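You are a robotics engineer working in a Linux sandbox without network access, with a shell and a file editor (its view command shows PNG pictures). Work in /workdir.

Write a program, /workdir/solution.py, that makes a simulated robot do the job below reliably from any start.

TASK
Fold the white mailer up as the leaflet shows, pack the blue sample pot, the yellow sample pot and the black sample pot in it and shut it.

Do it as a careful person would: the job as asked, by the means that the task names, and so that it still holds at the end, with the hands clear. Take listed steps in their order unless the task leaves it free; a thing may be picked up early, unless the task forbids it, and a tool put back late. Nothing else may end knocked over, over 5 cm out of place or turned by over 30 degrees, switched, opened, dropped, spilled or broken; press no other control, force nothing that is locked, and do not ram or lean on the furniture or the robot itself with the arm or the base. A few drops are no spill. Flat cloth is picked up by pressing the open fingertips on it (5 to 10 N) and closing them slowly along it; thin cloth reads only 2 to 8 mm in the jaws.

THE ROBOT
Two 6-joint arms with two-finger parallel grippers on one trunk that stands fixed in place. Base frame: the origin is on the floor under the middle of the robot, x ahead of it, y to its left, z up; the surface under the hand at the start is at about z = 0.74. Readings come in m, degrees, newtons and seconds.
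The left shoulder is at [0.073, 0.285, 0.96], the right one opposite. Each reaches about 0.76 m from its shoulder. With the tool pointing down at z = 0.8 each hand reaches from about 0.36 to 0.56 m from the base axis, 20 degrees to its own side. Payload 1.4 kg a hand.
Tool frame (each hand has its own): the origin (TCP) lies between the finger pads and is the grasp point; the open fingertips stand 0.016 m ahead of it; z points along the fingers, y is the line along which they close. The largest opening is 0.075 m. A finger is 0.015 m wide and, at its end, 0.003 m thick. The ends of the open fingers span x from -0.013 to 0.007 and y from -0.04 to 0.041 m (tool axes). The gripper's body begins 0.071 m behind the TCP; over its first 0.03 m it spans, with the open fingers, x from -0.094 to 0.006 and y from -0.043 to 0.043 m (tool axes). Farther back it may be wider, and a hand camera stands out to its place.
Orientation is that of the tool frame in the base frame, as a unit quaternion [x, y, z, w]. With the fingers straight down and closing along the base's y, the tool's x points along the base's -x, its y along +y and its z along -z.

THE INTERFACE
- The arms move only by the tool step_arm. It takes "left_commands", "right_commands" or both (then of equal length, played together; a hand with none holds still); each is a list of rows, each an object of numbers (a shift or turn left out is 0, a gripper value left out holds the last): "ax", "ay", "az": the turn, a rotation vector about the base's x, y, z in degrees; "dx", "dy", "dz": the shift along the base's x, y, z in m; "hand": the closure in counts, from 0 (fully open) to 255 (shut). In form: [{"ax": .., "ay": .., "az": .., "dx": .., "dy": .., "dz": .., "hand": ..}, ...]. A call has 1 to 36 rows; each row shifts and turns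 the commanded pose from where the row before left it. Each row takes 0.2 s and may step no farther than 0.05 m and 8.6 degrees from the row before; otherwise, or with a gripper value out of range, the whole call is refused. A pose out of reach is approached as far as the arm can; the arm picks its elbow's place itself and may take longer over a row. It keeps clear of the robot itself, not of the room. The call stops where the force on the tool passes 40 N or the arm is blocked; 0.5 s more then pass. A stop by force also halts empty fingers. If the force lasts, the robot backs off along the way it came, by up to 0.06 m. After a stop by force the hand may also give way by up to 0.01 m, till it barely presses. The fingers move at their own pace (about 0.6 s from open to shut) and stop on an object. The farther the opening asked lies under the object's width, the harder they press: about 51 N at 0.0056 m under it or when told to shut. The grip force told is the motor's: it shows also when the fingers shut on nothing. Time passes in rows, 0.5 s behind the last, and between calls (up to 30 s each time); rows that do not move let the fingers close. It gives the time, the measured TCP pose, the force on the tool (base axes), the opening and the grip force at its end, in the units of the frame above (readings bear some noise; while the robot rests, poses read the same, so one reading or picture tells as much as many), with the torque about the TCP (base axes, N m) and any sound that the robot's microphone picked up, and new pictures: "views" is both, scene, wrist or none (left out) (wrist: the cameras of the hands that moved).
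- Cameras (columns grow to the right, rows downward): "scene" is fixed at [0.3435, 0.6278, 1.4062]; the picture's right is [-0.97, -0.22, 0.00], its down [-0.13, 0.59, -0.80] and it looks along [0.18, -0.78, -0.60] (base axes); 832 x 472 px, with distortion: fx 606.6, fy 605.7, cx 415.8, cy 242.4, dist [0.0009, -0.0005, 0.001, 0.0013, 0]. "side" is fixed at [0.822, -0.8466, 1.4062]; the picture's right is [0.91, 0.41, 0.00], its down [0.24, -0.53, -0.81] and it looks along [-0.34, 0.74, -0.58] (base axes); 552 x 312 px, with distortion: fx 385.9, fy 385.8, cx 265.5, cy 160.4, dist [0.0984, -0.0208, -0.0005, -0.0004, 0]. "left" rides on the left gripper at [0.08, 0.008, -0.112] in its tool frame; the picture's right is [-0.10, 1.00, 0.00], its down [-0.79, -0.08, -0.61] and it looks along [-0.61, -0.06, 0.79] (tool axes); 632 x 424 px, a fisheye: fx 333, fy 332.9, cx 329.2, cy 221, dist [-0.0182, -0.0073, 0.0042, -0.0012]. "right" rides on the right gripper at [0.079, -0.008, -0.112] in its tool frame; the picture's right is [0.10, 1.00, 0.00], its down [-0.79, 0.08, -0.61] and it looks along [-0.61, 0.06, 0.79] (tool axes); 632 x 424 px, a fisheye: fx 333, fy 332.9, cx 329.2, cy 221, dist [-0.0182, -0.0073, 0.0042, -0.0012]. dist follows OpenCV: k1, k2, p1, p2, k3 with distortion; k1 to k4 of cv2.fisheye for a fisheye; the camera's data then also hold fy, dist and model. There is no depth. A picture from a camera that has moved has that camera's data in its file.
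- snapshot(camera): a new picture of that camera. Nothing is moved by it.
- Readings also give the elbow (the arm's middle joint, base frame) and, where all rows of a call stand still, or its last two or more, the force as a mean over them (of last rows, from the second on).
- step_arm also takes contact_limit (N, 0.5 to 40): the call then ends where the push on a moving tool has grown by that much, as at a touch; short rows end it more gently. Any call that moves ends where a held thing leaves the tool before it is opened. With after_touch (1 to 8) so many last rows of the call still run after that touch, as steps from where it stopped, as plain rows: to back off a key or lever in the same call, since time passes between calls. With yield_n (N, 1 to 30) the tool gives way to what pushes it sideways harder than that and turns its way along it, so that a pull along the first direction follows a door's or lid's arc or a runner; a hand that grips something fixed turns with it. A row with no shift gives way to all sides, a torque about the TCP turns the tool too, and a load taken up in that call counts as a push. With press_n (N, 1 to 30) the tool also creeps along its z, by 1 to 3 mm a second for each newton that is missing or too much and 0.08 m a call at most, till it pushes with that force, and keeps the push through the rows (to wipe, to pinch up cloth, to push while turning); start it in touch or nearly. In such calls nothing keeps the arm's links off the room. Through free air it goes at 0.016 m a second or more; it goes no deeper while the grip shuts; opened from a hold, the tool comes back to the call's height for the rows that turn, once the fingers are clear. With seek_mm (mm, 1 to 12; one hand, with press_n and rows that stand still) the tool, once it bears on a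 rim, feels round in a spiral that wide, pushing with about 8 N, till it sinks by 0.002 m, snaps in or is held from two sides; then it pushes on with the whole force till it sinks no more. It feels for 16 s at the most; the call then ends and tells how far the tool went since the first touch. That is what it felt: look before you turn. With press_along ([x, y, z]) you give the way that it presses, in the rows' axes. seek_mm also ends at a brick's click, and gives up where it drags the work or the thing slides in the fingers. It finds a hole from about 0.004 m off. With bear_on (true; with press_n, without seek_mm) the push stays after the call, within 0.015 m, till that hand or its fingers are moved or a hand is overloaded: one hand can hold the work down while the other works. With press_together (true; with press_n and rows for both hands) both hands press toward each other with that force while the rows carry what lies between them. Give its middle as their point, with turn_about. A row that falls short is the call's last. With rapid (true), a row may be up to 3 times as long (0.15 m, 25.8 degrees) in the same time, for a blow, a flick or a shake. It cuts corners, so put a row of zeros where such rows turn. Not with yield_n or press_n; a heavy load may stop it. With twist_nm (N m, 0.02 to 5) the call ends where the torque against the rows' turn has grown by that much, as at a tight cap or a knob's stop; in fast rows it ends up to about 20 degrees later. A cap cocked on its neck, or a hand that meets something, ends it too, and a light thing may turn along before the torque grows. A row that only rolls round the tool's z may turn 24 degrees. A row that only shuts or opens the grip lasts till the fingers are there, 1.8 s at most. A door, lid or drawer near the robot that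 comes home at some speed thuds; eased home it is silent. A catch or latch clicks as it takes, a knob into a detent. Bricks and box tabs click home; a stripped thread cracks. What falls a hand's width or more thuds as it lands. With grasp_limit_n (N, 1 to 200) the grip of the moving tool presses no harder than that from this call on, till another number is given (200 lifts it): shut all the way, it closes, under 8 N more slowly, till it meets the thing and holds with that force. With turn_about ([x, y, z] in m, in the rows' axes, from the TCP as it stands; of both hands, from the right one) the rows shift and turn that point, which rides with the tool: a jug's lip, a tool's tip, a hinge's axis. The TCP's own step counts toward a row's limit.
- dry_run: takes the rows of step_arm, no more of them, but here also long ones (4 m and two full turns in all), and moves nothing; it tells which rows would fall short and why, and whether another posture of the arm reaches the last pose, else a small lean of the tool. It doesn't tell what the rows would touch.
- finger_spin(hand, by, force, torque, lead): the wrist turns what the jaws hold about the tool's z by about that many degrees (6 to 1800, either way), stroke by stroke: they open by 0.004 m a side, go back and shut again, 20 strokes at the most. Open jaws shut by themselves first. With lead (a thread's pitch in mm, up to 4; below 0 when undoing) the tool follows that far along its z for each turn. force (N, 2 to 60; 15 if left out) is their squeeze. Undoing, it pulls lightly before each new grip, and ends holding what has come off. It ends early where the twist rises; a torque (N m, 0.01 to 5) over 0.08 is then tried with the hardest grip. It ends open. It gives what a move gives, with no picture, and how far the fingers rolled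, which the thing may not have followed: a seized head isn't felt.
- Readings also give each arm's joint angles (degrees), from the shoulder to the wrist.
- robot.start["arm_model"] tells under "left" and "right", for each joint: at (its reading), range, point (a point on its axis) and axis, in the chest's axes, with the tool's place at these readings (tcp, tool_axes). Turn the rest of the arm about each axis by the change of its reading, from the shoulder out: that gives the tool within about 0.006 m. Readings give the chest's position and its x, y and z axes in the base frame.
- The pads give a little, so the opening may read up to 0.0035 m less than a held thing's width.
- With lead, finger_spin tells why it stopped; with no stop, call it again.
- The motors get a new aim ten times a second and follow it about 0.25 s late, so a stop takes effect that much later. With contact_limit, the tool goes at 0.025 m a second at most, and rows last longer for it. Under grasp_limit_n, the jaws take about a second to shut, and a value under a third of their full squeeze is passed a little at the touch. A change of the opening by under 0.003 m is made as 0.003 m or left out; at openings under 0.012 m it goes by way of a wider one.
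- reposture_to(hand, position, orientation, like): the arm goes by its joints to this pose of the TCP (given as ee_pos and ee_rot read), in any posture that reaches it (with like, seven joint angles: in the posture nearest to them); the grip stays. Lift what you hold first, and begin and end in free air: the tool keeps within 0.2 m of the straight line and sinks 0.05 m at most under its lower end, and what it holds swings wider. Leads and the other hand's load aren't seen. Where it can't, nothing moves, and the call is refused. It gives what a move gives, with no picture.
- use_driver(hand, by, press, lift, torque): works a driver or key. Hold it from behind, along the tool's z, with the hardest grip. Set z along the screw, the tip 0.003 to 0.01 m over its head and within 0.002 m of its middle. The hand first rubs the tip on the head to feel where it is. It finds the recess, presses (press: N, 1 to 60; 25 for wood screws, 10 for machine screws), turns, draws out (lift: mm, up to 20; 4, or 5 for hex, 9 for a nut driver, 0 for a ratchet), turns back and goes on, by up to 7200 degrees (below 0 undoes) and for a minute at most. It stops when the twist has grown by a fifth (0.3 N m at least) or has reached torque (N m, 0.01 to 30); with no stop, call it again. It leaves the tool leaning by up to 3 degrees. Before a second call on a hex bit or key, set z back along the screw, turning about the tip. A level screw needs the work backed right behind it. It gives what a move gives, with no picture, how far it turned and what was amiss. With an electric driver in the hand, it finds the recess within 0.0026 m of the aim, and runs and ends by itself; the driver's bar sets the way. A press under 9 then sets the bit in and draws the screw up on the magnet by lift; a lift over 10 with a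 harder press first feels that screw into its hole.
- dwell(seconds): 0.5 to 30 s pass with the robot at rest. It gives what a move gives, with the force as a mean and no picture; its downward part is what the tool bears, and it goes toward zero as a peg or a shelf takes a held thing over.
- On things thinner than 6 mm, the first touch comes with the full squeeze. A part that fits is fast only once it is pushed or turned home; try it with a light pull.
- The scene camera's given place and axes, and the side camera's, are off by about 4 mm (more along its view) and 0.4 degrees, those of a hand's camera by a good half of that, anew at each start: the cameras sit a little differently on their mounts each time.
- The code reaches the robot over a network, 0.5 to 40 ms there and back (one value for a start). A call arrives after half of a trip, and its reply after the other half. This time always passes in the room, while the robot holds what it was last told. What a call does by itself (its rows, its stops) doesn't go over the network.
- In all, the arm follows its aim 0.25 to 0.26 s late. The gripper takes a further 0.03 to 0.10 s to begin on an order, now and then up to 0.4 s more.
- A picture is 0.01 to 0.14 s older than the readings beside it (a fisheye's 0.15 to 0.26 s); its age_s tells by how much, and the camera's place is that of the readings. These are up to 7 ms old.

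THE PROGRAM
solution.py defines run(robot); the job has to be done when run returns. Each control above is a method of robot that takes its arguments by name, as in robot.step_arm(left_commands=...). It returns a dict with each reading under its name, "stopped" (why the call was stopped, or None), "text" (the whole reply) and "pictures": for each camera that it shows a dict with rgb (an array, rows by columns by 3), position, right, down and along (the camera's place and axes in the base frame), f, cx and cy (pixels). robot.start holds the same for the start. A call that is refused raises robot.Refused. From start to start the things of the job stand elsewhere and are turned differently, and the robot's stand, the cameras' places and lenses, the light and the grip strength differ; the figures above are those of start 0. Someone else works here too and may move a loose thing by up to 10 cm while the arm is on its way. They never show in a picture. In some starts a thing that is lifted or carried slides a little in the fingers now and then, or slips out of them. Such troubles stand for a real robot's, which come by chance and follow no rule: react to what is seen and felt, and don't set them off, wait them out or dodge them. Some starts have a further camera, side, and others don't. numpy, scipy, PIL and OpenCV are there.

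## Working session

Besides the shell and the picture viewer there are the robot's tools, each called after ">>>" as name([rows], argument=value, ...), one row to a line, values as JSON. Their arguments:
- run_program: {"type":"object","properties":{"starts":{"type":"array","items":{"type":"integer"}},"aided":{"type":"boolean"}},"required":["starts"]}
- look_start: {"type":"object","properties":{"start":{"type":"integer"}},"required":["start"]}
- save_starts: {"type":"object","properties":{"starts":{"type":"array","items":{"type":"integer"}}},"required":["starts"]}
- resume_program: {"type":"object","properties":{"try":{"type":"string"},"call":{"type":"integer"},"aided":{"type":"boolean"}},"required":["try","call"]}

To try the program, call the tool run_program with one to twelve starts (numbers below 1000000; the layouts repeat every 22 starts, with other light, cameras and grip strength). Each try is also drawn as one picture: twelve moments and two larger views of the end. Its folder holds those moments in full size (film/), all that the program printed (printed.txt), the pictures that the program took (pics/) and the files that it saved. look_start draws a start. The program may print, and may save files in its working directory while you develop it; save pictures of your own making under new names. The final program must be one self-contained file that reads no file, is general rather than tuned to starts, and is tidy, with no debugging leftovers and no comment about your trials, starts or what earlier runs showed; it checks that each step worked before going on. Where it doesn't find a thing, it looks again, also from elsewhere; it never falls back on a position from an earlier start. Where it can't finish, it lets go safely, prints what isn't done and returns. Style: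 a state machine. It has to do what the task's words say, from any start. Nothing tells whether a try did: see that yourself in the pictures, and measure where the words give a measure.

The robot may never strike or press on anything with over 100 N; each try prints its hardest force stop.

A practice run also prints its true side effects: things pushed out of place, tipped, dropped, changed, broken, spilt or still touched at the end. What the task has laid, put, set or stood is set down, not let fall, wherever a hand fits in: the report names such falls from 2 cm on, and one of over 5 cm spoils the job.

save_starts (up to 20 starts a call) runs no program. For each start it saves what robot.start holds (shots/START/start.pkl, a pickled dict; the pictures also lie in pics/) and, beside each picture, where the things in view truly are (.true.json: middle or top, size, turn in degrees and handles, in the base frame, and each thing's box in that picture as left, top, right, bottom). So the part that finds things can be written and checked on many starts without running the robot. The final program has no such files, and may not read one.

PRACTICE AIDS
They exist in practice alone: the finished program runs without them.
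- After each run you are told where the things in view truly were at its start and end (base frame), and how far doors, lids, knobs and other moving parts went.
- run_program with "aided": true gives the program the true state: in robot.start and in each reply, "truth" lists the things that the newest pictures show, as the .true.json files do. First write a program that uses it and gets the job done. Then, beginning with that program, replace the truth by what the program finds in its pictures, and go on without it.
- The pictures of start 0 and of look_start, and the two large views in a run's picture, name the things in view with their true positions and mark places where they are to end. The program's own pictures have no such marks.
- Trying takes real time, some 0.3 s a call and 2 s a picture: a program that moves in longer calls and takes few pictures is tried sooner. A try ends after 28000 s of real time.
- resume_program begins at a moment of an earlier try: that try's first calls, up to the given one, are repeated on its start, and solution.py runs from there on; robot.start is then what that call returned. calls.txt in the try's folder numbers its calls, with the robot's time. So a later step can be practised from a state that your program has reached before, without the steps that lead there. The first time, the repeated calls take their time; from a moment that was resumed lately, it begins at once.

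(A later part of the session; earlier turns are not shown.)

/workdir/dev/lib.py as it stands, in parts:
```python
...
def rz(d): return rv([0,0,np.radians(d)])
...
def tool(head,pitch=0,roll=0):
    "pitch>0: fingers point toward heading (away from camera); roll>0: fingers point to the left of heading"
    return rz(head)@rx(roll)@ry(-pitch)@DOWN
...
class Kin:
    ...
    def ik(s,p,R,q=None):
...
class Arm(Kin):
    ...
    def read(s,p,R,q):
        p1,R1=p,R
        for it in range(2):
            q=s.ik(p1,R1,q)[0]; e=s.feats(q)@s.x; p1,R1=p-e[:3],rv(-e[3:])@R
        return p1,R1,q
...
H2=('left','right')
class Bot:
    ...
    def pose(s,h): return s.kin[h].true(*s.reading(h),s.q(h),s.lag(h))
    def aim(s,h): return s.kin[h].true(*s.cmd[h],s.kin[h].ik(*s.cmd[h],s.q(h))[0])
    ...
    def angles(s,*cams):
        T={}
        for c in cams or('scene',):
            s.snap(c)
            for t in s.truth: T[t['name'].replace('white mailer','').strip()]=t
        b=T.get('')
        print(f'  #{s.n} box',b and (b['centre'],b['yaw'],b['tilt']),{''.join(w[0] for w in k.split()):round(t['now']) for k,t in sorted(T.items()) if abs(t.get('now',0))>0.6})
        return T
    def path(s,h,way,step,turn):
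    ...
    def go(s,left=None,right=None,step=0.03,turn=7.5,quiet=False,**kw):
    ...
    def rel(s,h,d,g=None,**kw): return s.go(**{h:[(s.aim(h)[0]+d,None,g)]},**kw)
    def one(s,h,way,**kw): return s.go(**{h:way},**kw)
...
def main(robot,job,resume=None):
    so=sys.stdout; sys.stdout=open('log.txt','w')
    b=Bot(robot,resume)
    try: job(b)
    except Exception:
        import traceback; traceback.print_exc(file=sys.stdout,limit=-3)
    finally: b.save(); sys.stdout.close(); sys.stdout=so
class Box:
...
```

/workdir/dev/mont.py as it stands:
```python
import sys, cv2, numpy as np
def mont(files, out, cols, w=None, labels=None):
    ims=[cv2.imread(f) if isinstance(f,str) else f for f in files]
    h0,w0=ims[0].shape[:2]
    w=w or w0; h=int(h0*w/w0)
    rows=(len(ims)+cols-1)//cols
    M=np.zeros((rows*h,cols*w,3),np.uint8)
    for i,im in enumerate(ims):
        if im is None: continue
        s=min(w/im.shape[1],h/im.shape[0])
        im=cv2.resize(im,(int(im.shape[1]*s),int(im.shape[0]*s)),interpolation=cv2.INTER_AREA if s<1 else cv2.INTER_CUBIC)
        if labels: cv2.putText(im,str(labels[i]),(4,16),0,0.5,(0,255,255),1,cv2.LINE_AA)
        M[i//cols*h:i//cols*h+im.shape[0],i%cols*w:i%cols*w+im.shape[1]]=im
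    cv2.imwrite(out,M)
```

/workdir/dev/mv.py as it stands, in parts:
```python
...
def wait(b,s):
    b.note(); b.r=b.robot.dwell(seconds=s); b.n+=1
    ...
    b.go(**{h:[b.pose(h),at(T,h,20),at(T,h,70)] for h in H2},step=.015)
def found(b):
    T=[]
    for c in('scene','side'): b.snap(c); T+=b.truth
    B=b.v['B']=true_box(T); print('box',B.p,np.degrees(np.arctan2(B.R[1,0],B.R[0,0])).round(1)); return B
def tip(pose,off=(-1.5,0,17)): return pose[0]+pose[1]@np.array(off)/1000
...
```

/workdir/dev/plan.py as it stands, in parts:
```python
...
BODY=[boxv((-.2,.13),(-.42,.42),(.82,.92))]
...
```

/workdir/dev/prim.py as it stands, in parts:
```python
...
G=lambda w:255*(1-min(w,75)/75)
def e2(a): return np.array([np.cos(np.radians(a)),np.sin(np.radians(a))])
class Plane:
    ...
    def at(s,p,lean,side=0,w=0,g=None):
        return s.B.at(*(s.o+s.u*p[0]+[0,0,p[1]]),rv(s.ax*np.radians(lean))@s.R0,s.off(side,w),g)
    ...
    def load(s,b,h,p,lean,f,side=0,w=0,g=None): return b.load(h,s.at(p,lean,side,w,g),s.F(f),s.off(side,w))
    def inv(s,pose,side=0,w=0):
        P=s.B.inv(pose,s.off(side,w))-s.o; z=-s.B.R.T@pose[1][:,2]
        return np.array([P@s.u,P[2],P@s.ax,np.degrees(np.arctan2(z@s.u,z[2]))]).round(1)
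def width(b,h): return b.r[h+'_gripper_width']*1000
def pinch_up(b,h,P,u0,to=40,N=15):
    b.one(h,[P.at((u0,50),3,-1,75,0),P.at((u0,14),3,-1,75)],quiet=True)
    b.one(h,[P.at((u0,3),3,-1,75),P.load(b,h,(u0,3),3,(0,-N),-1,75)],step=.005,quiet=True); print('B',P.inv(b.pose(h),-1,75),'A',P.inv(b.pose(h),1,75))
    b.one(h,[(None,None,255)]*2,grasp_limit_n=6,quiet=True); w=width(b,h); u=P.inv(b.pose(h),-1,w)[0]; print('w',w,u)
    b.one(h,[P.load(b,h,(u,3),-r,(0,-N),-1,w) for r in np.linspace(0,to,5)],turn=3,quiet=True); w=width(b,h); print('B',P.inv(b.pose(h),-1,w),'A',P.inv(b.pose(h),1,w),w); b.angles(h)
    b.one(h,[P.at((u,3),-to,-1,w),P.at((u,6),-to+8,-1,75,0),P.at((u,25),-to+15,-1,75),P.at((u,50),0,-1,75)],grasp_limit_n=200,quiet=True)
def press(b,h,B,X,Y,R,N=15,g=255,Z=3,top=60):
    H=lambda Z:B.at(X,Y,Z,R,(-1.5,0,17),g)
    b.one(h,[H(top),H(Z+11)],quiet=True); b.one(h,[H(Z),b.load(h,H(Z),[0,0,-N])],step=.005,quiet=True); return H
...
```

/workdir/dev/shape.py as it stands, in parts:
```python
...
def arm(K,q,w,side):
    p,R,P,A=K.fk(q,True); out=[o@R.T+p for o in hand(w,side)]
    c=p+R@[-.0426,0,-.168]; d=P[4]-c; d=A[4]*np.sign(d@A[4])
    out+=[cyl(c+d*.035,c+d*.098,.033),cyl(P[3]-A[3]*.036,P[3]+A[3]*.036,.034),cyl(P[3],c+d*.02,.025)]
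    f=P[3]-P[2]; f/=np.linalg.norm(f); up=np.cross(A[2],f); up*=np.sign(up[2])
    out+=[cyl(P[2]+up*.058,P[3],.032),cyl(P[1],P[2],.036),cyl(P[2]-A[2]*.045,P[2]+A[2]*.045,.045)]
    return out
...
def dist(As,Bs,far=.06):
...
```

View /workdir/dev/m1.png

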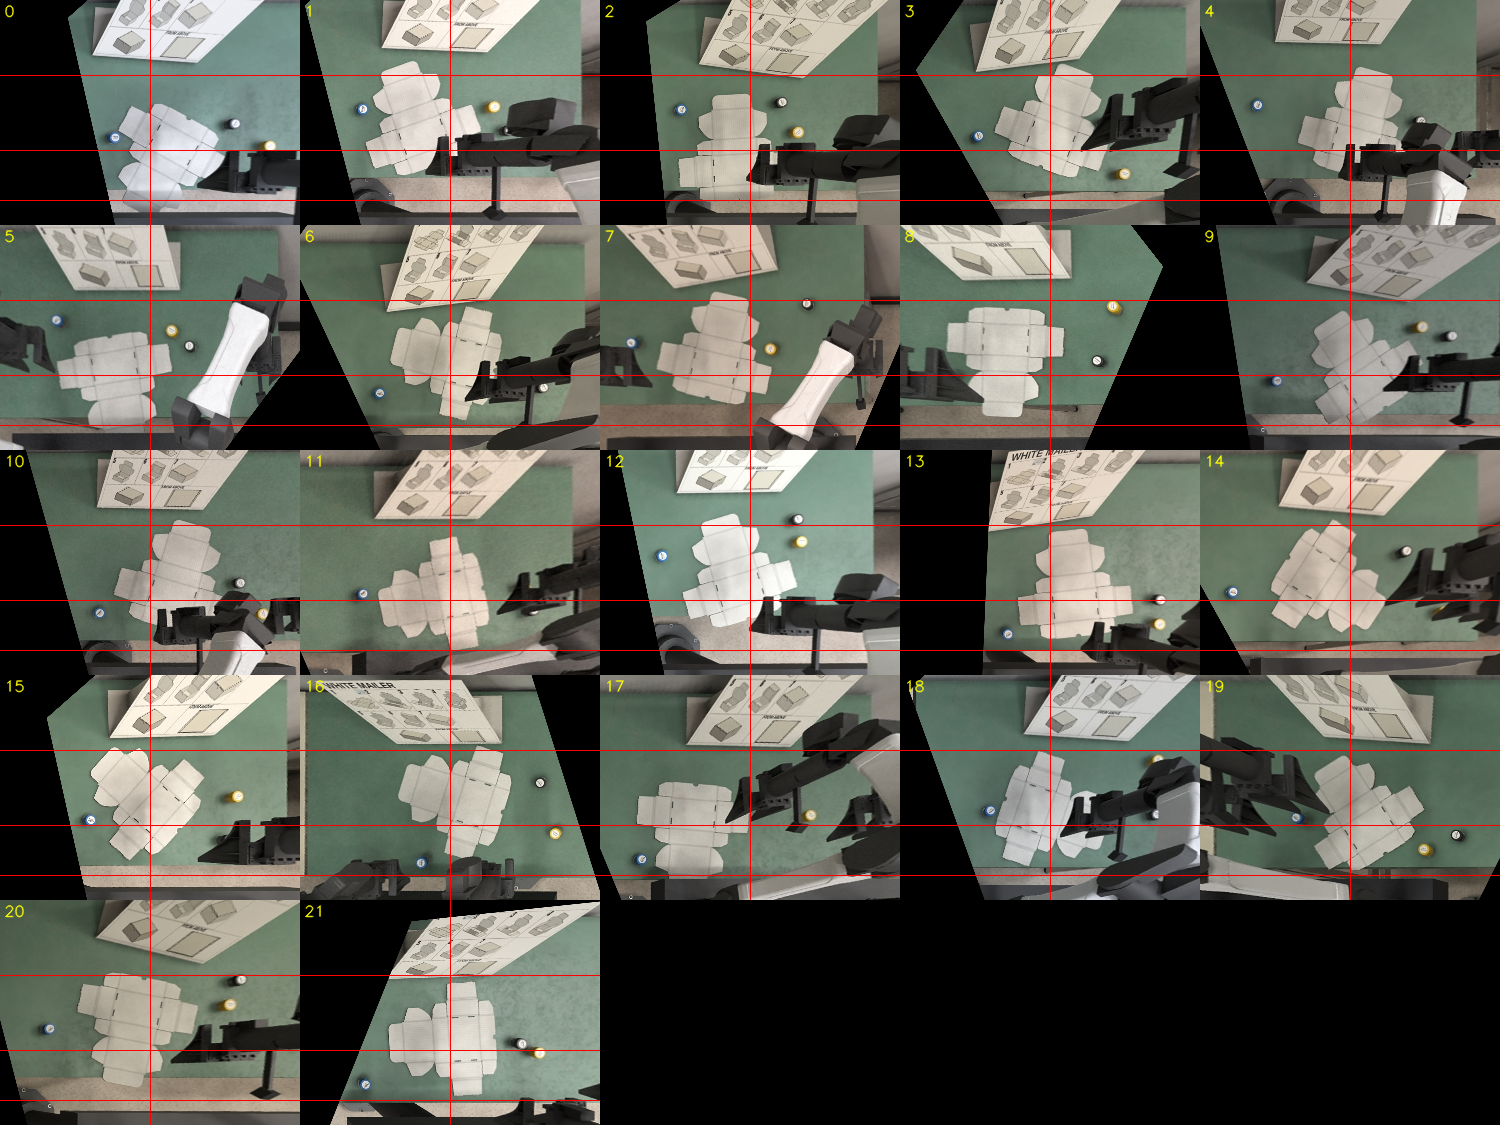

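```bash
cd /workdir/dev; cat > t.py <<'E'
from plan import *
from prim import *
k=K['right']
def ok(w,wd=10):
    best=None
    for q0 in (None,np.radians([20,20,110,0,130,0]),np.radians([60,0,110,0,60,-60])):
        q,e,m=k.ik(*w[:2],q0)
        if e<1e-4 and (best is None or m>best[1]): best=(q,m)
    if best is None: return 'X'
    S=arm(k,best[0],wd/1000,'right'); return f'{best[1]:.0f}/{dist(S[:13],BODY)[0]*1000:.0f}/{min(p[:,2].min() for p in S[8:])*1000-740:.0f}'
for x in(.35,.37,.39,.41,.44):
  B=Box(x,0,-90)
  for pitch in(25,35,45):
    P=Plane(B,(-61.5,-40),(-1,0),90,pitch)
    print(x,pitch,*[ok(P.at(p,l)).rjust(12) for p,l in(((60,5),42),((60,5),35),((60,5),28),((17,17),45),((0,22),0),((-12,18),-35),((-15,16),-45),((-15,16),-55))])
  P=Plane(B,(-61.5,-40),(-1,0),90,0); print('  pinch',*[ok(P.at((-6,3),l,-1,66),66) for l in(3,-20,-30,-40)])
E
python3 t.py
```

```text
0.35 25      17/0/32      19/0/42      21/0/52      19/0/40     47/60/93     31/60/55     16/60/39            X
0.35 35       9/0/26      10/0/35      12/0/44      11/0/34     39/60/68     41/60/44     26/60/33      9/60/19
0.35 45            X       2/0/19       6/0/21            X     33/60/42     34/60/23     30/60/16     21/60/11
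  pinch 57/60/86 33/60/81 20/60/73 6/60/63
0.37 25      18/0/32      20/0/42      22/0/52      20/0/40     51/60/93     27/60/55     10/60/39            X
0.37 35      11/0/26      12/0/35      14/0/44      13/0/34     44/60/68     37/60/44     21/60/33      3/60/19
0.37 45            X       6/0/19       9/6/21            X     37/60/42     34/60/23     30/60/16     15/60/11
  pinch 56/60/86 30/60/81 16/60/73 1/60/63
0.39 25      19/0/32      21/0/42     24/13/52      22/8/40     56/60/93     22/60/55      3/60/39            X
0.39 35      12/0/26      14/0/35     17/18/44     16/16/34     48/60/68     32/60/44     15/60/33            X
0.39 45            X       9/7/19     11/26/21      3/27/26     42/60/42     34/60/23     26/60/16      8/60/11
  pinch 54/60/86 26/60/81 12/60/73 X
0.41 25      21/0/32     23/12/42     27/33/52     24/28/40     60/60/93     16/60/55            X            X
0.41 35      14/0/26     16/18/35     19/38/44     18/36/34     53/60/68     27/60/44      8/60/33            X
0.41 45            X     12/27/19     14/46/21      7/47/26     47/60/42     34/60/23     20/60/16      1/60/11
  pinch 53/60/86 23/60/81 7/60/73 X
0.44 25     24/22/32     27/42/42     31/60/52     28/58/40     65/60/93      6/60/55            X            X
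0.44 35     18/30/26     20/48/35     24/60/44     23/60/34     58/60/68     18/60/44            X            X
0.44 45      6/41/17     17/57/19     20/60/21     13/60/26     49/60/42     30/60/23     10/60/16            X
  pinch 50/60/86 17/60/81 X X
```

```bash
cd /workdir/dev; cat > scan.py <<'E'
from plan import *
from prim import *
Q0={'right':(None,np.radians([60,0,110,0,60,-60])),'left':(None,np.radians([-60,0,110,0,120,60]))}
def sc(h,w,wd=10):
    k=K[h]; best=None
    for q0 in Q0[h]:
        q,e,m=k.ik(*w[:2],q0)
        if e<1e-4: best=(q,m); break
    if best is None: return -9
    S=arm(k,best[0],wd/1000,h); return min(best[1],dist(S[8:13],BODY,.04)[0]*500)
def best(opts):
    b=(-99,None)
    for name,h,W in opts:
        s=99
        for w in W():
            s=min(s,sc(h,w))
            if s<=b[0] or s<0: break
        if s>b[0]: b=(s,name)
    return f'{b[0]:.0f}{b[1]}'
def fw(B):
    o=[(f'{h[0]}{p}',h,lambda h=h,m=m,p=p:[Plane(B,(-61.5,-m*40),(-1,0),m*90,p).at(*a) for a in(((60,5),40),((-15,16),-55))]) for h,m in(('right',1),('left',-1)) for p in(15,25,35)]
    return best(o)
def ear(B,h,m):
    return best([(f'/{p}',h,lambda p=p:[Plane(B,(92,-m*90),(0,-m),0,p).at(*a) for a in(((52,5),40),((-25,24),-52))]) for p in(15,25,35)])
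def flap(B,h,m):
    P=Plane(B,(0,-m*93),(0,-m),0,12); return best([('',h,lambda:[P.at(*a) for a in(((121,5),42),((66,3),-30),((0,110),-5))])])
if __name__=='__main__':
  for yaw in(0,15,30,45,60):
    for x in(.35,.38,.41):
      for y in(-.06,0,.06):
        B=Box(x,y,yaw-90); print(yaw,x,y,'fw',fw(B),'ears',ear(B,'right',1),ear(B,'left',-1),'flaps',flap(B,'right',1),flap(B,'left',-1),flush=True)
E
time python3 scan.py
```

```text
0 0.35 -0.06 fw 0l35 ears 20/25 -9/15 flaps 20 20
0 0.35 0 fw 0r35 ears 20/35 20/35 flaps 20 20
0 0.35 0.06 fw 0r35 ears -9/15 20/25 flaps 20 20
0 0.38 -0.06 fw -9r15 ears 20/35 -9/15 flaps 20 20
0 0.38 0 fw -9r15 ears 19/35 19/35 flaps 20 20
0 0.38 0.06 fw -9r15 ears -9/15 20/35 flaps 20 20
0 0.41 -0.06 fw -9r15 ears 20/35 -9/15 flaps 20 20
0 0.41 0 fw -9r15 ears 13/35 13/35 flaps 20 20
0 0.41 0.06 fw -9r15 ears -9/15 20/35 flaps 20 20
15 0.35 -0.06 fw 0l15 ears 20/25 -9/15 flaps 20 6
15 0.35 0 fw 0l15 ears 20/25 -9/15 flaps 20 6
15 0.35 0.06 fw 0l15 ears 20/35 16/35 flaps 20 6
15 0.38 -0.06 fw 0l25 ears 20/25 -9/15 flaps 20 20
15 0.38 0 fw 0l25 ears 20/35 -9/15 flaps 20 20
15 0.38 0.06 fw 0l25 ears 19/35 15/35 flaps 20 20
15 0.41 -0.06 fw 0l25 ears 20/25 -9/15 flaps 20 20
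15 0.41 0 fw 0l25 ears 20/35 -9/15 flaps 20 20
15 0.41 0.06 fw 0l25 ears -9/15 11/35 flaps 20 20
30 0.35 -0.06 fw 0l15 ears 20/15 -9/15 flaps 20 -9
30 0.35 0 fw 0l15 ears 20/25 -9/15 flaps 20 -9
30 0.35 0.06 fw 0l15 ears 20/35 -9/15 flaps 20 0
30 0.38 -0.06 fw 0l15 ears 20/25 -9/15 flaps 12 0
30 0.38 0 fw 0l15 ears 20/25 -9/15 flaps 20 0
30 0.38 0.06 fw 0l15 ears 20/35 -9/15 flaps 20 0
30 0.41 -0.06 fw 1l15 ears 20/25 -9/15 flaps -9 6
30 0.41 0 fw 1l15 ears 20/25 -9/15 flaps -9 6
30 0.41 0.06 fw 1l15 ears 20/35 -9/15 flaps 13 6
45 0.35 -0.06 fw 0l15 ears 20/25 -9/15 flaps -9 -9
45 0.35 0 fw 0l15 ears 20/25 -9/15 flaps -9 -9
45 0.35 0.06 fw 0l15 ears 20/35 -9/15 flaps -9 -9
45 0.38 -0.06 fw 0l15 ears 20/35 -9/15 flaps -9 -9
45 0.38 0 fw 0l15 ears 20/35 -9/15 flaps -9 -9
45 0.38 0.06 fw 0l15 ears 20/35 -9/15 flaps -9 -9
45 0.41 -0.06 fw 8l15 ears 20/35 -9/15 flaps -9 0
45 0.41 0 fw 8l15 ears -9/15 -9/15 flaps -9 -9
45 0.41 0.06 fw 8l15 ears -9/15 -9/15 flaps -9 -9
60 0.35 -0.06 fw 0l35 ears 19/35 -9/15 flaps -9 -9
60 0.35 0 fw 0l15 ears -9/15 -9/15 flaps -9 -9
60 0.35 0.06 fw 0l15 ears -9/15 -9/15 flaps -9 -9
60 0.38 -0.06 fw 0l35 ears -9/15 -9/15 flaps -9 -9
60 0.38 0 fw 0l15 ears -9/15 -9/15 flaps -9 -9
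60 0.38 0.06 fw 0l15 ears -9/15 -9/15 flaps -9 -9
60 0.41 -0.06 fw 11l35 ears -9/15 -9/15 flaps -9 -9
60 0.41 0 fw 12l25 ears -9/15 -9/15 flaps -9 -9
60 0.41 0.06 fw 14l15 ears -9/15 -9/15 flaps -9 -9
real	0m12.058s
user	0m12.136s
sys	0m0.088s
```

```bash
cd /workdir; python3 - <<'E'
s=open('dev/prim.py').read()
a=s.index('def pinch_up'); z=s.index('def press')
s=s[:a]+s[z:]
s+='''
M={'left':1,'right':-1}
def ang(B): return np.degrees(np.arctan2(B.R[1,0],B.R[0,0]))
def wrap(a): return (a+180)%360-180
def at(p,R,g=None,off=(-1.5,0,17)): return (np.array(p,float)-R@np.array(off)/1000,R,g)
def azim(h,p): return np.degrees(np.arctan2(p[1]-.285*M[h],p[0]-.07))
def park(b,*hs,g=None):
    b.go(**{h:[([.3,.36*M[h],.9],tool(0),g)] for h in hs or H2},step=.045,turn=8.4,quiet=True)
def now(T,k): return next((t['now'] for n,t in T.items() if ''.join(w[0] for w in n.split())==k),None)
def carry(b,h,p,q,Z=0):
    R=tool(azim(h,p)); R2=tool(azim(h,q)); z=lambda p,Z:np.r_[p[:2],.74+Z/1000]
    b.one(h,[at(z(p,70),R,0),at(z(p,5),R)+(.012,)],quiet=True); b.one(h,[(None,None,255)]*2,grasp_limit_n=20)
    b.one(h,[at(z(p,70),R),at(z(q,70),R2),at(z(q,5+Z),R2)+(.01,)],quiet=True); b.one(h,[(None,None,0)]*2+[at(z(q,70),R2)],grasp_limit_n=200,quiet=True)
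def slide(b,h,B,T,pt=(40,0),N=12):
    d=wrap(ang(T)-ang(B)); c=lambda C:C.p+C.R@np.r_[pt,3]/1000; h0=(azim(h,c(B))+azim(h,c(T)))/2-d/2
    w=lambda t,Z=0:at(c(B)+(c(T)-c(B))*t+[0,0,Z/1000],tool(h0+d*t),0)
    b.one(h,[w(0,80),w(0,11)],quiet=True); b.one(h,[w(0),b.load(h,w(0),[0,0,-N])],step=.005)
    n=int(max(abs(d)/15,np.linalg.norm(c(T)-c(B))/.03))+1; e0=tip(b.pose(h))-c(B)
    b.one(h,[b.load(h,w(t),[0,0,-N]) for t in np.linspace(0,1,n+1)[1:]],step=.012,turn=6)
    for k in range(2):
        e=(c(T)+e0-tip(b.pose(h)))*[1,1,0]
        if np.linalg.norm(e)>.003: b.rel(h,e,step=.008)
    b.one(h,[b.pose(h),w(1,15),w(1,80)],step=.02,quiet=True)
def pinch_up(b,h,P,L,to=35,N=15,sq=8):
    u0=min(L+6-75,-4); w0=L+6-u0
    b.one(h,[P.at((u0,60),2,-1,w0,G(w0)),P.at((u0,14),2,-1,w0)],quiet=True)
    b.one(h,[P.at((u0,3),2,-1,w0),P.load(b,h,(u0,3),2,(0,-N),-1,w0)],step=.005,quiet=True); print('B',P.inv(b.pose(h),-1,w0),'A',P.inv(b.pose(h),1,w0),end=' ')
    b.one(h,[(None,None,255)],grasp_limit_n=sq,quiet=True); w=width(b,h); u=P.inv(b.pose(h),-1,w)[0]; print('w',w,u,end=' ')
    b.one(h,[P.load(b,h,(u,3),-r,(0,-N),-1,w) for r in np.linspace(0,to,4)],turn=5,quiet=True); w=width(b,h); print('B',P.inv(b.pose(h),-1,w),'A',P.inv(b.pose(h),1,w),w)
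    b.one(h,[P.at((u,3),-to+10,-1,w),P.at((u,5),-8,-1,w,0),P.at((u,8),-8,-1,75),P.at((u,50),0,-1,75)],grasp_limit_n=200,quiet=True)
def arc(a,r): return np.array([0,1.5])+r*e2(a)
def take(b,h,P,L,pitch):
    z=3.5+5.5*np.sin(np.radians(pitch))*.74
    b.one(h,[P.at((L+20,45),42,1,25,G(25)),P.at((L+8,z+4),42,1,25),P.at((L+5,z),42,1,25)+(.005,),P.at((L-12,z),42,1,25)+(.005,)],quiet=True); print('under',P.inv(b.pose(h),1,25))
    b.one(h,[P.at(arc(a,L-16),42,g=G(w)) for a,w in((22,18),(25,12),(30,6),(36,0),(42,0),(46,0))])
def stroke(b,h,P,a0,a1,r,lag,N=5):
    b.one(h,[P.load(b,h,arc(a,r),90-a-lag*(a-a0)/(a1-a0),(0,-N)) for a in np.linspace(a0,a1,6)[1:]],turn=5)
def let(b,h,P,a1,r,a):
    b.one(h,[P.at(arc(x,r),90-x) for x in np.linspace(a1,a,4)[1:]]+[P.at(arc(a,r),90-a,g=G(24)),(None,)],quiet=True)
'''
open('dev/prim.py','w').write(s)
E
cat > solution.py <<'E'
import sys; sys.path.insert(0,'/workdir/dev')
from prim import *
def run(robot): main(robot,job,resume=('027_start4',83))
def job(b):
    park(b); carry(b,'right',[.515,-.263],[.36,-.42]); B=found(b)
    slide(b,'right',B,Box(.40,-.09,0)); B=found(b)
    h='right'; pl=lambda p:Plane(B,(-61.5,35),(-1,0),-90,p)
    pinch_up(b,h,pl(0),62.8); b.angles(h); B=found(b); P=pl(20)
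    take(b,h,P,62.8,20); b.angles(h); stroke(b,h,P,46,95,47,12); b.angles(h); let(b,h,P,95,47,50); a=now(b.angles(h),'fw'); B=found(b); P=pl(20)
    b.one(h,[P.at(arc(a,47),90-a),P.at(arc(a,20),90-a)+(.01,),P.at(arc(a,20),90-a,g=255),(None,),(None,)]); b.angles(h)
    stroke(b,h,P,a,138,20,6,7); b.angles(h); wait(b,20); b.angles(h); let(b,h,P,138,20,80); b.one(h,[P.at(arc(80,110),10)]); b.angles(h,'side')
E
python3 dev/fake.py 4
```

```text
calls 124 ok#98/25 {'reach right': (-300, 22, array([  52.,   28.,  109.,   40.,   90., -118.]), array([0.342, 0.05 , 0.822]))}
#99/17 {'reach right': (-302, 16, array([  53.,   41.,  113.,   32.,   84., -118.]), array([0.299, 0.029, 0.719]))}
#100/1 {'reach right': (-302, 0, array([  53.,   41.,  113.,   32.,   84., -118.]), array([0.299, 0.029, 0.719]))}
#101/7 {'reach right': (-354, 6, array([  43.,   50.,   95.,   53.,   63., -118.]), array([0.322, 0.047, 0.724]))}
#102/9 {'reach right': (-342, 0, array([  45.,   45.,   98.,   50.,   65., -118.]), array([0.318, 0.053, 0.743]))}
#106/14 {'reach right': (-254, 0, array([  64.,   28.,  111.,   40.,   95., -118.]), array([0.271, 0.072, 0.814])), 'body right': (10, 7)}
#107/6 {'reach right': (-186, 5, array([  69.,   51.,   86.,   61.,  130., -118.]), array([0.328, 0.058, 0.79 ]))}
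#109/15 {'reach right': (-343, 14, array([  45.,   57.,   61.,   86.,   85., -118.]), array([0.381, 0.041, 0.789]))}
#111/10 {'reach right': (-326, 0, array([  48.,   53.,   68.,   80.,   89., -118.]), array([0.376, 0.043, 0.793]))}
#115/13 {'reach right': (-181, 6, array([  79.,  105.,   20.,   88.,  157., -100.]), array([0.304, 0.062, 0.748])), 'body right': (0, 4)}
#117/31 {'reach right': (-411, 30, array([  25.,   95.,   31.,   84.,   31., -118.]), array([0.391, 0.02 , 0.731])), 'body right': (9, 4)}
#121/12 {'reach right': (-404, 0, array([  27.,   91.,   31.,   84.,   36., -118.]), array([0.391, 0.024, 0.743]))}
#122/3 {'reach right': (-276, 0, array([  56.,   45.,   81.,   68.,  104., -118.]), array([0.362, 0.048, 0.81 ]))}
```

```bash
cd /workdir; python3 - <<'E'
s=open('dev/mv.py').read()
s=s.replace("def found(b):\n    T=[]","def fake(b): return b.robot.__class__.__name__=='Fake'\ndef found(b):\n    T=[]\n    if fake(b): b.n+=2; b.robot.n+=2; return b.v['B']")
open('dev/mv.py','w').write(s)
s=open('dev/prim.py').read()
s=s.replace("    b.one(h,[b.pose(h),w(1,15),w(1,80)],step=.02,quiet=True)","    b.one(h,[b.pose(h),w(1,15),w(1,80)],step=.02,quiet=True); b.v['B']=T")
s=s.replace("def now(T,k): return next((t['now'] for n,t in T.items() if ''.join(w[0] for w in n.split())==k),None)","def now(T,k,d=50): return next((t['now'] for n,t in T.items() if ''.join(w[0] for w in n.split())==k),0) or d")
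open('dev/prim.py','w').write(s)
E
python3 dev/fake.py 4
```

```text
calls 124 ok#91/18 {'reach right': (-1, 14, array([33., 76., 14., 87., 89., 45.]), array([0.466, 0.   , 0.845]))}
```

```bash
cd /workdir; sed -i 's/tool(h0+d\*t),0)/tool(h0+d*t,12),0)/; s/pt=(40,0)/pt=(20,0)/' dev/prim.py; python3 dev/fake.py 4
```

```text
calls 124 ok
```

>>> resume_program(try="027_start4", call=83, aided=true)

```text
start 4: the program ran to its end; ended at 151 s after 16 calls; force stops 0; side effects: none; picture: runs/045_start4/film.png
truly, at the start (base frame, m): white mailer middle [0.427, -0.021, 0.741], turned -105.0 degrees; blue sample pot middle [0.575, 0.373, 0.752], turned 164.0 degrees; white mailer inside top [0.431, -0.022, 0.743], turned -105.0 degrees; yellow sample pot middle [0.455, -0.353, 0.752], turned 140.0 degrees; black sample pot middle [0.515, -0.263, 0.752], turned 137.0 degrees; white mailer right inner wall middle [0.377, -0.209, 0.741], turned to 0.0 degrees (shut 90.0, open 0.0); white mailer right wall top middle [0.386, -0.176, 0.741], turned to 0.0 degrees (shut 90.0, open 0.0); white mailer left front ear middle [0.369, 0.116, 0.741], turned to -0.0 degrees (shut 90.0, open 0.0); white mailer right outer wall middle [0.395, -0.142, 0.741], turned to 0.0 degrees (shut 90.0, open 0.0); white mailer right front ear middle [0.308, -0.111, 0.741], turned to -0.0 degrees (shut 90.0, open 0.0); white mailer front wall middle [0.338, 0.003, 0.741], turned to 0.0 degrees (shut 90.0, open 0.0); white mailer right back ear middle [0.486, -0.158, 0.741], turned to 0.0 degrees (shut 90.0, open 0.0); white mailer left outer wall middle [0.459, 0.1, 0.741], turned to 0.0 degrees (shut 90.0, open 0.0); white mailer left wall top middle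 [0.468, 0.133, 0.741], turned to 0.0 degrees (shut 90.0, open 0.0); white mailer left inner wall middle [0.477, 0.166, 0.741], turned to 0.0 degrees (shut 90.0, open 0.0); white mailer back wall middle [0.517, -0.045, 0.741], turned to -0.0 degrees (shut 90.0, open 0.0)
truly, at the end (base frame, m): white mailer middle [0.437, -0.033, 0.742], turned -91.0 degrees; blue sample pot middle [0.575, 0.373, 0.752], turned 164.0 degrees; white mailer inside top [0.441, -0.033, 0.743], turned -91.0 degrees; yellow sample pot middle [0.455, -0.353, 0.752], turned 140.0 degrees; black sample pot middle [0.363, -0.425, 0.752], turned 110.0 degrees; white mailer front wall middle [0.344, -0.031, 0.742], turned to 0.0 degrees (shut 90.0, open 0.0); white mailer left front ear middle [0.348, 0.087, 0.742], turned to 0.0 degrees (shut 90.0, open 0.0); white mailer left outer wall middle [0.44, 0.092, 0.742], turned to 0.1 degrees (shut 90.0, open 0.0); white mailer right front ear middle [0.342, -0.148, 0.742], turned to 0.1 degrees (shut 90.0, open 0.0); white mailer left wall top middle [0.441, 0.127, 0.742], turned to 0.1 degrees (shut 90.0, open 0.0); white mailer right outer wall middle [0.434, -0.158, 0.742], turned to 0.0 degrees (shut 90.0, open 0.0); white mailer back wall middle [0.53, -0.035, 0.742], turned to -0.0 degrees (shut 90.0, open 0.0); white mailer left inner wall middle [0.442, 0.161, 0.742], turned to -0.0 degrees (shut 90.0, open 0.0); white mailer left back ear middle [0.531, 0.082, 0.742], turned to 0.0 degrees (shut 90.0, open 0.0); white mailer right wall top middle [0.433, -0.193, 0.742], turned to 0.2 degrees (shut 90.0, open 0.0); white mailer right back ear middle [0.525, -0.153, 0.742], turned to 0.0 degrees (shut 90.0, open 0.0)
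truly, parts that move: white mailer right inner wall turns from 90 (shut) to 0 (open) degrees: 0 at the start, 0 to 0 on the way, -0 at the end; white mailer right wall top turns from 90 (shut) to 0 (open) degrees: 0 at the start, 0 to 0.2 on the way, 0.2 at the end; white mailer left front ear turns from 90 (shut) to 0 (open) degrees: -0 at the start, -0 to -0 on the way, 0 at the end; white mailer right outer wall turns from 90 (shut) to 0 (open) degrees: 0 at the start, 0 to 0 on the way, 0 at the end; white mailer right front ear turns from 90 (shut) to 0 (open) degrees: -0 at the start, -0 to 0.1 on the way, 0.1 at the end; white mailer front wall turns from 90 (shut) to 0 (open) degrees: 0 at the start, 0 to 0 on the way, 0 at the end; white mailer right back ear turns from 90 (shut) to 0 (open) degrees: 0 at the start, 0 to 0 on the way, 0 at the end; white mailer left outer wall turns from 90 (shut) to 0 (open) degrees: 0 at the start, 0 to 0.3 on the way, 0.1 at the end
```

```bash
cd /workdir; python3 dev/v.py -k right,side -c 5 -w 320
```

```text
/workdir/runs/045_start4
#86 r (101 -255 4) e=(-1 1 -1) F=(1 1 -0) w=41.4
box [ 0.432 -0.001  0.74 ] -3.9
#92 r (18 -2 1) e=(20 18 42) F=(1 -0 12) w=74.4
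#93 r (-31 -40 3) e=(20 44 32) F=(-4 3 9) w=74.4
#94 r (-25 -63 4) e=(25 52 32) F=(0 5 10) w=74.7
#95 r (-25 -72 4) e=(30 51 33) F=(5 7 12) w=74.4
box [ 0.437 -0.033  0.74 ] -1.3
#99 r (-83 22 60) e=(8 -13 46) F=(-3 -3 -1) w=74.7 right hand out of reach, approached as far as the arm can: row 23 (row 23: joint 6 at its end (1 is at the shoulder); short by 0.005 m and 7.0 degrees)
['right hand out of reach, approached as far as the arm can: row 23 (row 23: joint 6 at its end (1 is at the shoulder); short by 0.005 m and 7.0 degrees)']
Traceback (most recent call last):
  File "/workdir/dev/prim.py", line 47, in pinch_up
    b.one(h,[P.at((u0,60),2,-1,w0,G(w0)),P.at((u0,14),2,-1,w0)],quiet=True)
    ~~~~~^^^^^^^^^^^^^^^^^^^^^^^^^^^^^^^^^^^^^^^^^^^^^^^^^^^^^^^^^^^^^^^^^^
  File "/workdir/dev/lib.py", line 151, in one
    def one(s,h,way,**kw): return s.go(**{h:way},**kw)
                                  ~~~~^^^^^^^^^^^^^^^^
  File "/workdir/dev/lib.py", line 147, in go
    if 'out of reach' in s.r['text']: print(extra); raise Halt('reach')
                                                    ^^^^^^^^^^^^^^^^^^^
lib.Halt: reach
```

View /workdir/dev/m1.png

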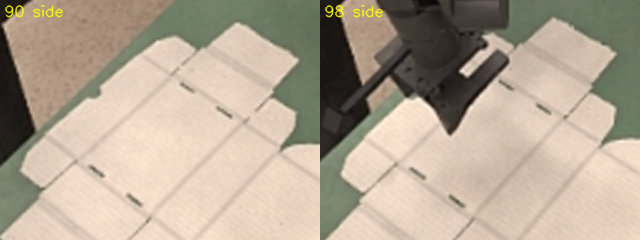

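```bash
cd /workdir; python3 - <<'E'
s=open('dev/prim.py').read()
a=s.index('def slide'); z=s.index('def pinch_up')
s=s[:a]+'''SPOTS=np.array([(x,y*m) for m in(1,-1) for x,y in((0,60),(-35,125),(35,125),(0,190),(-92,55),(-92,115),(93,55),(93,115),(150,50),(215,50),(195,105),(268,40))]+[(0,0),(185,0),(93,0)],float)
def between(B,T,t,c=(55,0,0)):
    c=np.array(c)/1000; p=B.p+B.R@c; p=p+(T.p+T.R@c-p)*t; a=ang(B)+wrap(ang(T)-ang(B))*t; return Box(*(p-rz(a)@c)[:2],a-90)
def slide(b,B,T,edge=.28,N=5):
    ts=np.linspace(0,1,11); Cs=[between(B,T,t) for t in ts]; W=np.array([C.p[:2]+SPOTS@C.R[:2,:2].T/1000 for C in Cs])
    ok={h:(np.linalg.norm(W-[.07,.285*M[h]],axis=2)<.49)&(W[...,0]>edge+.015)&(W[...,1]*M[h]>-.1) for h in H2}
    sep=W[:,:,None,1]-W[:,None,:,1]; good=np.cumprod(ok['left'][:,:,None]&ok['right'][:,None,:]&(sep>.14),0).sum(0)
    i,j=np.unravel_index(np.argmax(good+np.minimum(np.linalg.norm(SPOTS[:,None]-SPOTS[None],axis=2),300)/400),good.shape); n=good[i,j]; print('slide',SPOTS[i],SPOTS[j],n)
    ix={'left':i,'right':j}; w=lambda h,k,Z=0:at(np.r_[W[k,ix[h]],.743+Z/1000],tool(-15*M[h],15),255)
    b.go(**{h:[w(h,0,60),w(h,0,11)] for h in H2},quiet=True)
    b.go(**{h:[w(h,0),b.load(h,w(h,0),[0,0,-N])] for h in H2},step=.005,quiet=True); e0={h:tip(b.pose(h))-tip(w(h,0)) for h in H2}
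    b.go(**{h:[b.load(h,w(h,k),[0,0,-N])+(.03,) for k in range(1,n)] for h in H2},quiet=True)
    for k in range(2):
        e={h:(tip(w(h,n-1))+e0[h]-tip(b.pose(h)))*[1,1,0] for h in H2}
        if max(map(np.linalg.norm,e.values()))>.004: b.go(**{h:[(b.aim(h)[0]+e[h],)] for h in H2},step=.008,quiet=True)
    b.go(**{h:[b.pose(h),w(h,n-1,15),w(h,n-1,70)] for h in H2},step=.02,quiet=True); b.v['B']=Cs[n-1]
def place(b,T):
    for k in range(5):
        B=found(b)
        if abs(wrap(ang(T)-ang(B)))<7 and np.linalg.norm(T.p-B.p)<.018: return B
        slide(b,B,T)
'''+s[z:]
open('dev/prim.py','w').write(s)
s=open('solution.py').read()
s=s.replace("('027_start4',83)","('045_start4',90)").replace("    park(b); carry(b,'right',[.515,-.263],[.36,-.42]); B=found(b)\n    slide(b,'right',B,Box(.40,-.09,0)); B=found(b)","    B=place(b,Box(.40,-.09,0)); park(b,'left')")
open('solution.py','w').write(s)
E
python3 dev/fake.py 4; cat /tmp/fake/log.txt | grep slide
```

```text
calls 133 ok
slide [ 0. 60.] [ -92. -115.] 9
slide [215.  50.] [-92.  55.] 11
```

>>> resume_program(try="045_start4", call=90, aided=true)

```text
start 4: the program ran to its end; ended at 223 s after 53 calls; force stops 0; side effects: none; picture: runs/046_start4/film.png
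truly, at the start (base frame, m): white mailer middle [0.427, -0.021, 0.741], turned -105.0 degrees; blue sample pot middle [0.575, 0.373, 0.752], turned 164.0 degrees; white mailer inside top [0.431, -0.022, 0.743], turned -105.0 degrees; yellow sample pot middle [0.455, -0.353, 0.752], turned 140.0 degrees; black sample pot middle [0.515, -0.263, 0.752], turned 137.0 degrees; white mailer right inner wall middle [0.377, -0.209, 0.741], turned to 0.0 degrees (shut 90.0, open 0.0); white mailer right wall top middle [0.386, -0.176, 0.741], turned to 0.0 degrees (shut 90.0, open 0.0); white mailer left front ear middle [0.369, 0.116, 0.741], turned to -0.0 degrees (shut 90.0, open 0.0); white mailer right outer wall middle [0.395, -0.142, 0.741], turned to 0.0 degrees (shut 90.0, open 0.0); white mailer right front ear middle [0.308, -0.111, 0.741], turned to -0.0 degrees (shut 90.0, open 0.0); white mailer front wall middle [0.338, 0.003, 0.741], turned to 0.0 degrees (shut 90.0, open 0.0); white mailer right back ear middle [0.486, -0.158, 0.741], turned to 0.0 degrees (shut 90.0, open 0.0); white mailer left outer wall middle [0.459, 0.1, 0.741], turned to 0.0 degrees (shut 90.0, open 0.0); white mailer left wall top middle [0.468, 0.133, 0.741], turned to 0.0 degrees (shut 90.0, open 0.0); white mailer left inner wall middle [0.477, 0.166, 0.741], turned to 0.0 degrees (shut 90.0, open 0.0); white mailer back wall middle [0.517, -0.045, 0.741], turned to -0.0 degrees (shut 90.0, open 0.0)
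truly, at the end (base frame, m): white mailer middle [0.411, -0.004, 0.742], turned -16.0 degrees; blue sample pot middle [0.575, 0.373, 0.752], turned 164.0 degrees; white mailer inside top [0.412, 0.0, 0.743], turned -16.0 degrees; yellow sample pot middle [0.455, -0.353, 0.752], turned 140.0 degrees; black sample pot middle [0.363, -0.425, 0.752], turned 110.0 degrees; white mailer front wall middle [0.386, -0.092, 0.75], turned to 16.1 degrees (shut 90.0, open 0.0); white mailer left front ear middle [0.273, -0.059, 0.75], turned to 0.1 degrees (shut 90.0, open 0.0); white mailer right front ear middle [0.499, -0.123, 0.75], turned to 0.1 degrees (shut 90.0, open 0.0); white mailer left outer wall middle [0.291, 0.03, 0.742], turned to 0.1 degrees (shut 90.0, open 0.0); white mailer left wall top middle [0.257, 0.04, 0.742], turned to 0.0 degrees (shut 90.0, open 0.0); white mailer left lid wing middle [0.36, 0.203, 0.742], turned to 0.4 degrees (shut 90.0, open 0.0); white mailer right outer wall middle [0.531, -0.038, 0.742], turned to 0.3 degrees (shut 90.0, open 0.0); white mailer left inner wall middle [0.224, 0.049, 0.742], turned to -0.0 degrees (shut 90.0, open 0.0); white mailer back wall middle [0.436, 0.086, 0.742], turned to -0.4 degrees (shut 90.0, open 0.0); white mailer right wall top middle [0.565, -0.047, 0.742], turned to 0.1 degrees (shut 90.0, open 0.0); white mailer left back ear middle [0.323, 0.116, 0.742], turned to 0.4 degrees (shut 90.0, open 0.0)
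truly, parts that move: white mailer right inner wall turns from 90 (shut) to 0 (open) degrees: 0 at the start, 0 to 0 on the way, -0 at the end; white mailer right wall top turns from 90 (shut) to 0 (open) degrees: 0 at the start, 0 to 0.2 on the way, 0.1 at the end; white mailer left front ear turns from 90 (shut) to 0 (open) degrees: -0 at the start, -0 to 0.1 on the way, 0.1 at the end; white mailer right outer wall turns from 90 (shut) to 0 (open) degrees: 0 at the start, 0 to 1.2 on the way, 0.3 at the end; white mailer right front ear turns from 90 (shut) to 0 (open) degrees: -0 at the start, -0.1 to 0.2 on the way, 0.1 at the end; white mailer front wall turns from 90 (shut) to 0 (open) degrees: 0 at the start, 0 to 39 on the way, 16.1 at the end; white mailer right back ear turns from 90 (shut) to 0 (open) degrees: 0 at the start, 0 to 0.3 on the way, 0.3 at the end; white mailer left outer wall turns from 90 (shut) to 0 (open) degrees: 0 at the start, -0.5 to 1.1 on the way, 0.1 at the end
```

```bash
cd /workdir; python3 dev/v.py -k right,side -c 5 -w 320
```

```text
/workdir/runs/046_start4
box [ 0.432 -0.001  0.74 ] -3.9
slide [ 0. 60.] [ -92. -115.] 9
box [ 0.417 -0.055  0.74 ] 49.2
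slide [215.  50.] [-92.  55.] 11
box [ 0.408 -0.087  0.74 ] 77.1
slide [215.  50.] [-92.  55.] 11
box [ 0.401 -0.09   0.74 ] 86.1
B [-4.1  0.4 -0.6  1.4] A [70.9 -1.5 -0.3  1.4] w 65.10000000000001 -0.8 B [ -0.5   1.7   1.5 -33.7] A [ 36.8  26.5   0.8 -33.7] 44.8
  #122 box ([0.401, -0.093, 0.741], -4.0, 0) {'fw': 9}
box [ 0.401 -0.093  0.74 ] 86.1
under [51.6  6.4  1.1 41.9]
#126 r (-93 35 38) e=(2 1 2) F=(-2 -0 1) w=3.0
  #127 box ([0.401, -0.075, 0.744], -4.0, 3) {'bw': 2, 'fw': 26}
#128 r (-61 38 45) e=(-2 -4 5) F=(-2 -1 2) w=4.4
  #129 box ([0.399, -0.048, 0.743], -4.0, 1) {'bw': 1, 'fw': 39}
#130 r (-69 35 46) e=(0 0 0) F=(0 -1 -0) w=0.0 stopped in row 4 (right hand): the held thing left the tool; the commanded pose is now the measured one
  #131 box ([0.399, -0.033, 0.742], -5.0, 0) {'fw': 22}
box [ 0.399 -0.033  0.74 ] 84.9
#134 r (-82 33 18) e=(-1 -0 7) F=(-1 1 1) w=0.0
  #135 box ([0.408, -0.011, 0.744], -10.0, 2) {'fw': 10}
#136 r (-34 29 5) e=(3 -11 19) F=(-20 9 12) w=0.0
  #137 box ([0.417, 0.01, 0.75], -18.0, 8) {'bw': -1, 'fw': 8, 'low': 1, 'row': 1}
  #139 box ([0.417, 0.01, 0.75], -18.0, 8) {'bw': -1, 'fw': 8, 'low': 1, 'row': 1}
#141 r (-80 35 111) e=(0 1 -1) F=(1 0 -2) w=24.1
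  #143 box ([0.411, -0.004, 0.742], -16.0, 0) {'fw': 16}
```

View /workdir/dev/m1.png

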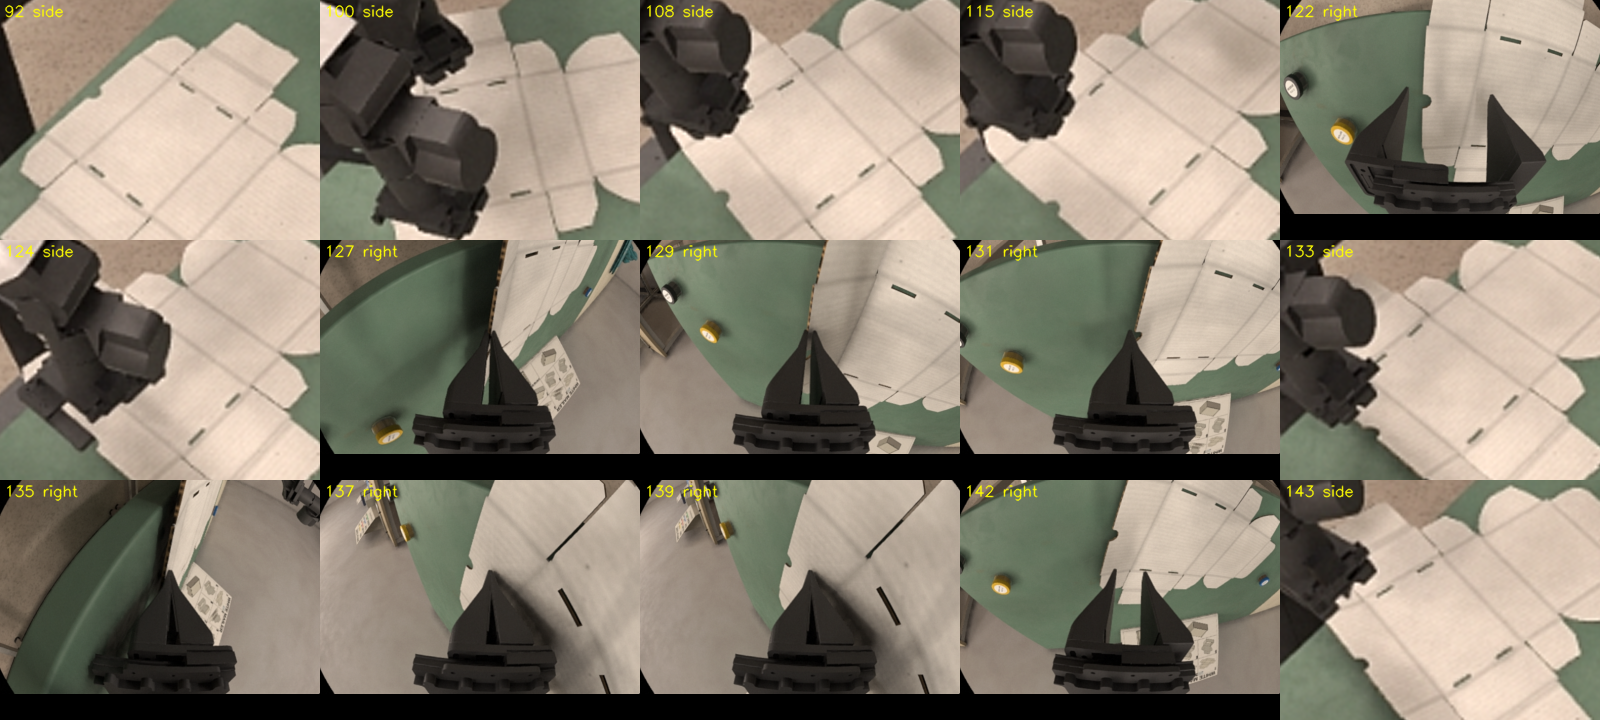

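```bash
cd /workdir; python3 - <<'E'
s=open('dev/prim.py').read()
a=s.index('def take'); z=s.index('def stroke')
s=s[:a]+'''def other(h): return 'left' if h=='right' else 'right'
def holder(b,h,B,X,Y,N=14,roll=15):
    R=B.R.T@tool(0,10,-M[h]*roll); return lambda Z,F=0:b.load(h,B.at(X,Y,Z,R,(-1.5,0,17),255),[0,0,-F*N])
def take(b,h,P,L,pitch,H,r=20):
    z=3.5+5.5*np.sin(np.radians(pitch))*.74; o=other(h)
    b.go(**{h:[P.at((L+20,45),42,1,25,G(25)),P.at((L+10,z+5),42,1,25)],o:[H(60),H(14)]},quiet=True)
    b.go(**{h:[P.at((L+6,z),42,1,25)],o:[H(3),H(3,1)]},step=.005,quiet=True)
    b.one(h,[P.at((L-10,z),42,1,25)],step=.005,quiet=True); print('under',P.inv(b.pose(h),1,25))
    b.one(h,[P.at(arc(a,x)+[3,-3],42,1,w,G(w)) for a,x,w in((18,L-13,25),(28,L-15,20),(38,L-20,15),(44,r+12,12),(46,r,12))],step=.008,quiet=True); print('deep',P.inv(b.pose(h),1,12))
    b.one(h,[P.at(arc(48,r),42,g=255),(None,),(None,)])
def unhold(b,h,H): b.one(h,[b.pose(h),H(20),H(80)],quiet=True); park(b,h)
'''+s[z:]
s=s.replace("to=35,N=15,sq=8","to=25,N=15,sq=7")
open('dev/prim.py','w').write(s)
E
grep -n "step_arm\|snap" runs/046_start4/calls.txt | sed -n '112,123p'
cat > solution.py <<'E'
import sys; sys.path.insert(0,'/workdir/dev')
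from prim import *
def run(robot): main(robot,job,resume=('046_start4',116))
def job(b):
    B=b.v['B']
    h='right'; pl=lambda p:Plane(B,(-61.5,35),(-1,0),-90,p)
    pinch_up(b,h,pl(0),62.8); b.angles(h); B=found(b); P=pl(20); H=holder(b,'left',B,20,35)
    take(b,h,P,62.8,20,H); b.angles(h); unhold(b,'left',H); stroke(b,h,P,48,90,20,4); b.angles(h)
    stroke(b,h,P,90,138,20,8,7); b.angles(h); wait(b,20); b.angles(h); let(b,h,P,138,20,80); b.one(h,[P.at(arc(80,110),10)]); b.angles(h,'side')
    B=found(b); park(b,'right')
    h='left'; pl=lambda p:Plane(B,(244,20),(1,0),-90,p)
    pinch_up(b,h,pl(0),56.7); b.angles(h); B=found(b); P=pl(15); H=holder(b,'right',B,170,20)
    take(b,h,P,56.7,15,H); b.angles(h); unhold(b,'right',H); stroke(b,h,P,48,100,20,5); b.angles(h);let(b,h,P,100,20,52); b.one(h,[P.at(arc(52,110),30)]); b.angles(h,'side')
E
python3 dev/fake.py 4
```

```text
136:136 197.8 s step_arm
137:137 197.8 s snapshot
139:139 218.4 s snapshot
140:140 221.3 s step_arm
141:141 222.5 s step_arm
142:142 222.5 s snapshot
143:143 222.6 s snapshot
calls 167 ok
```

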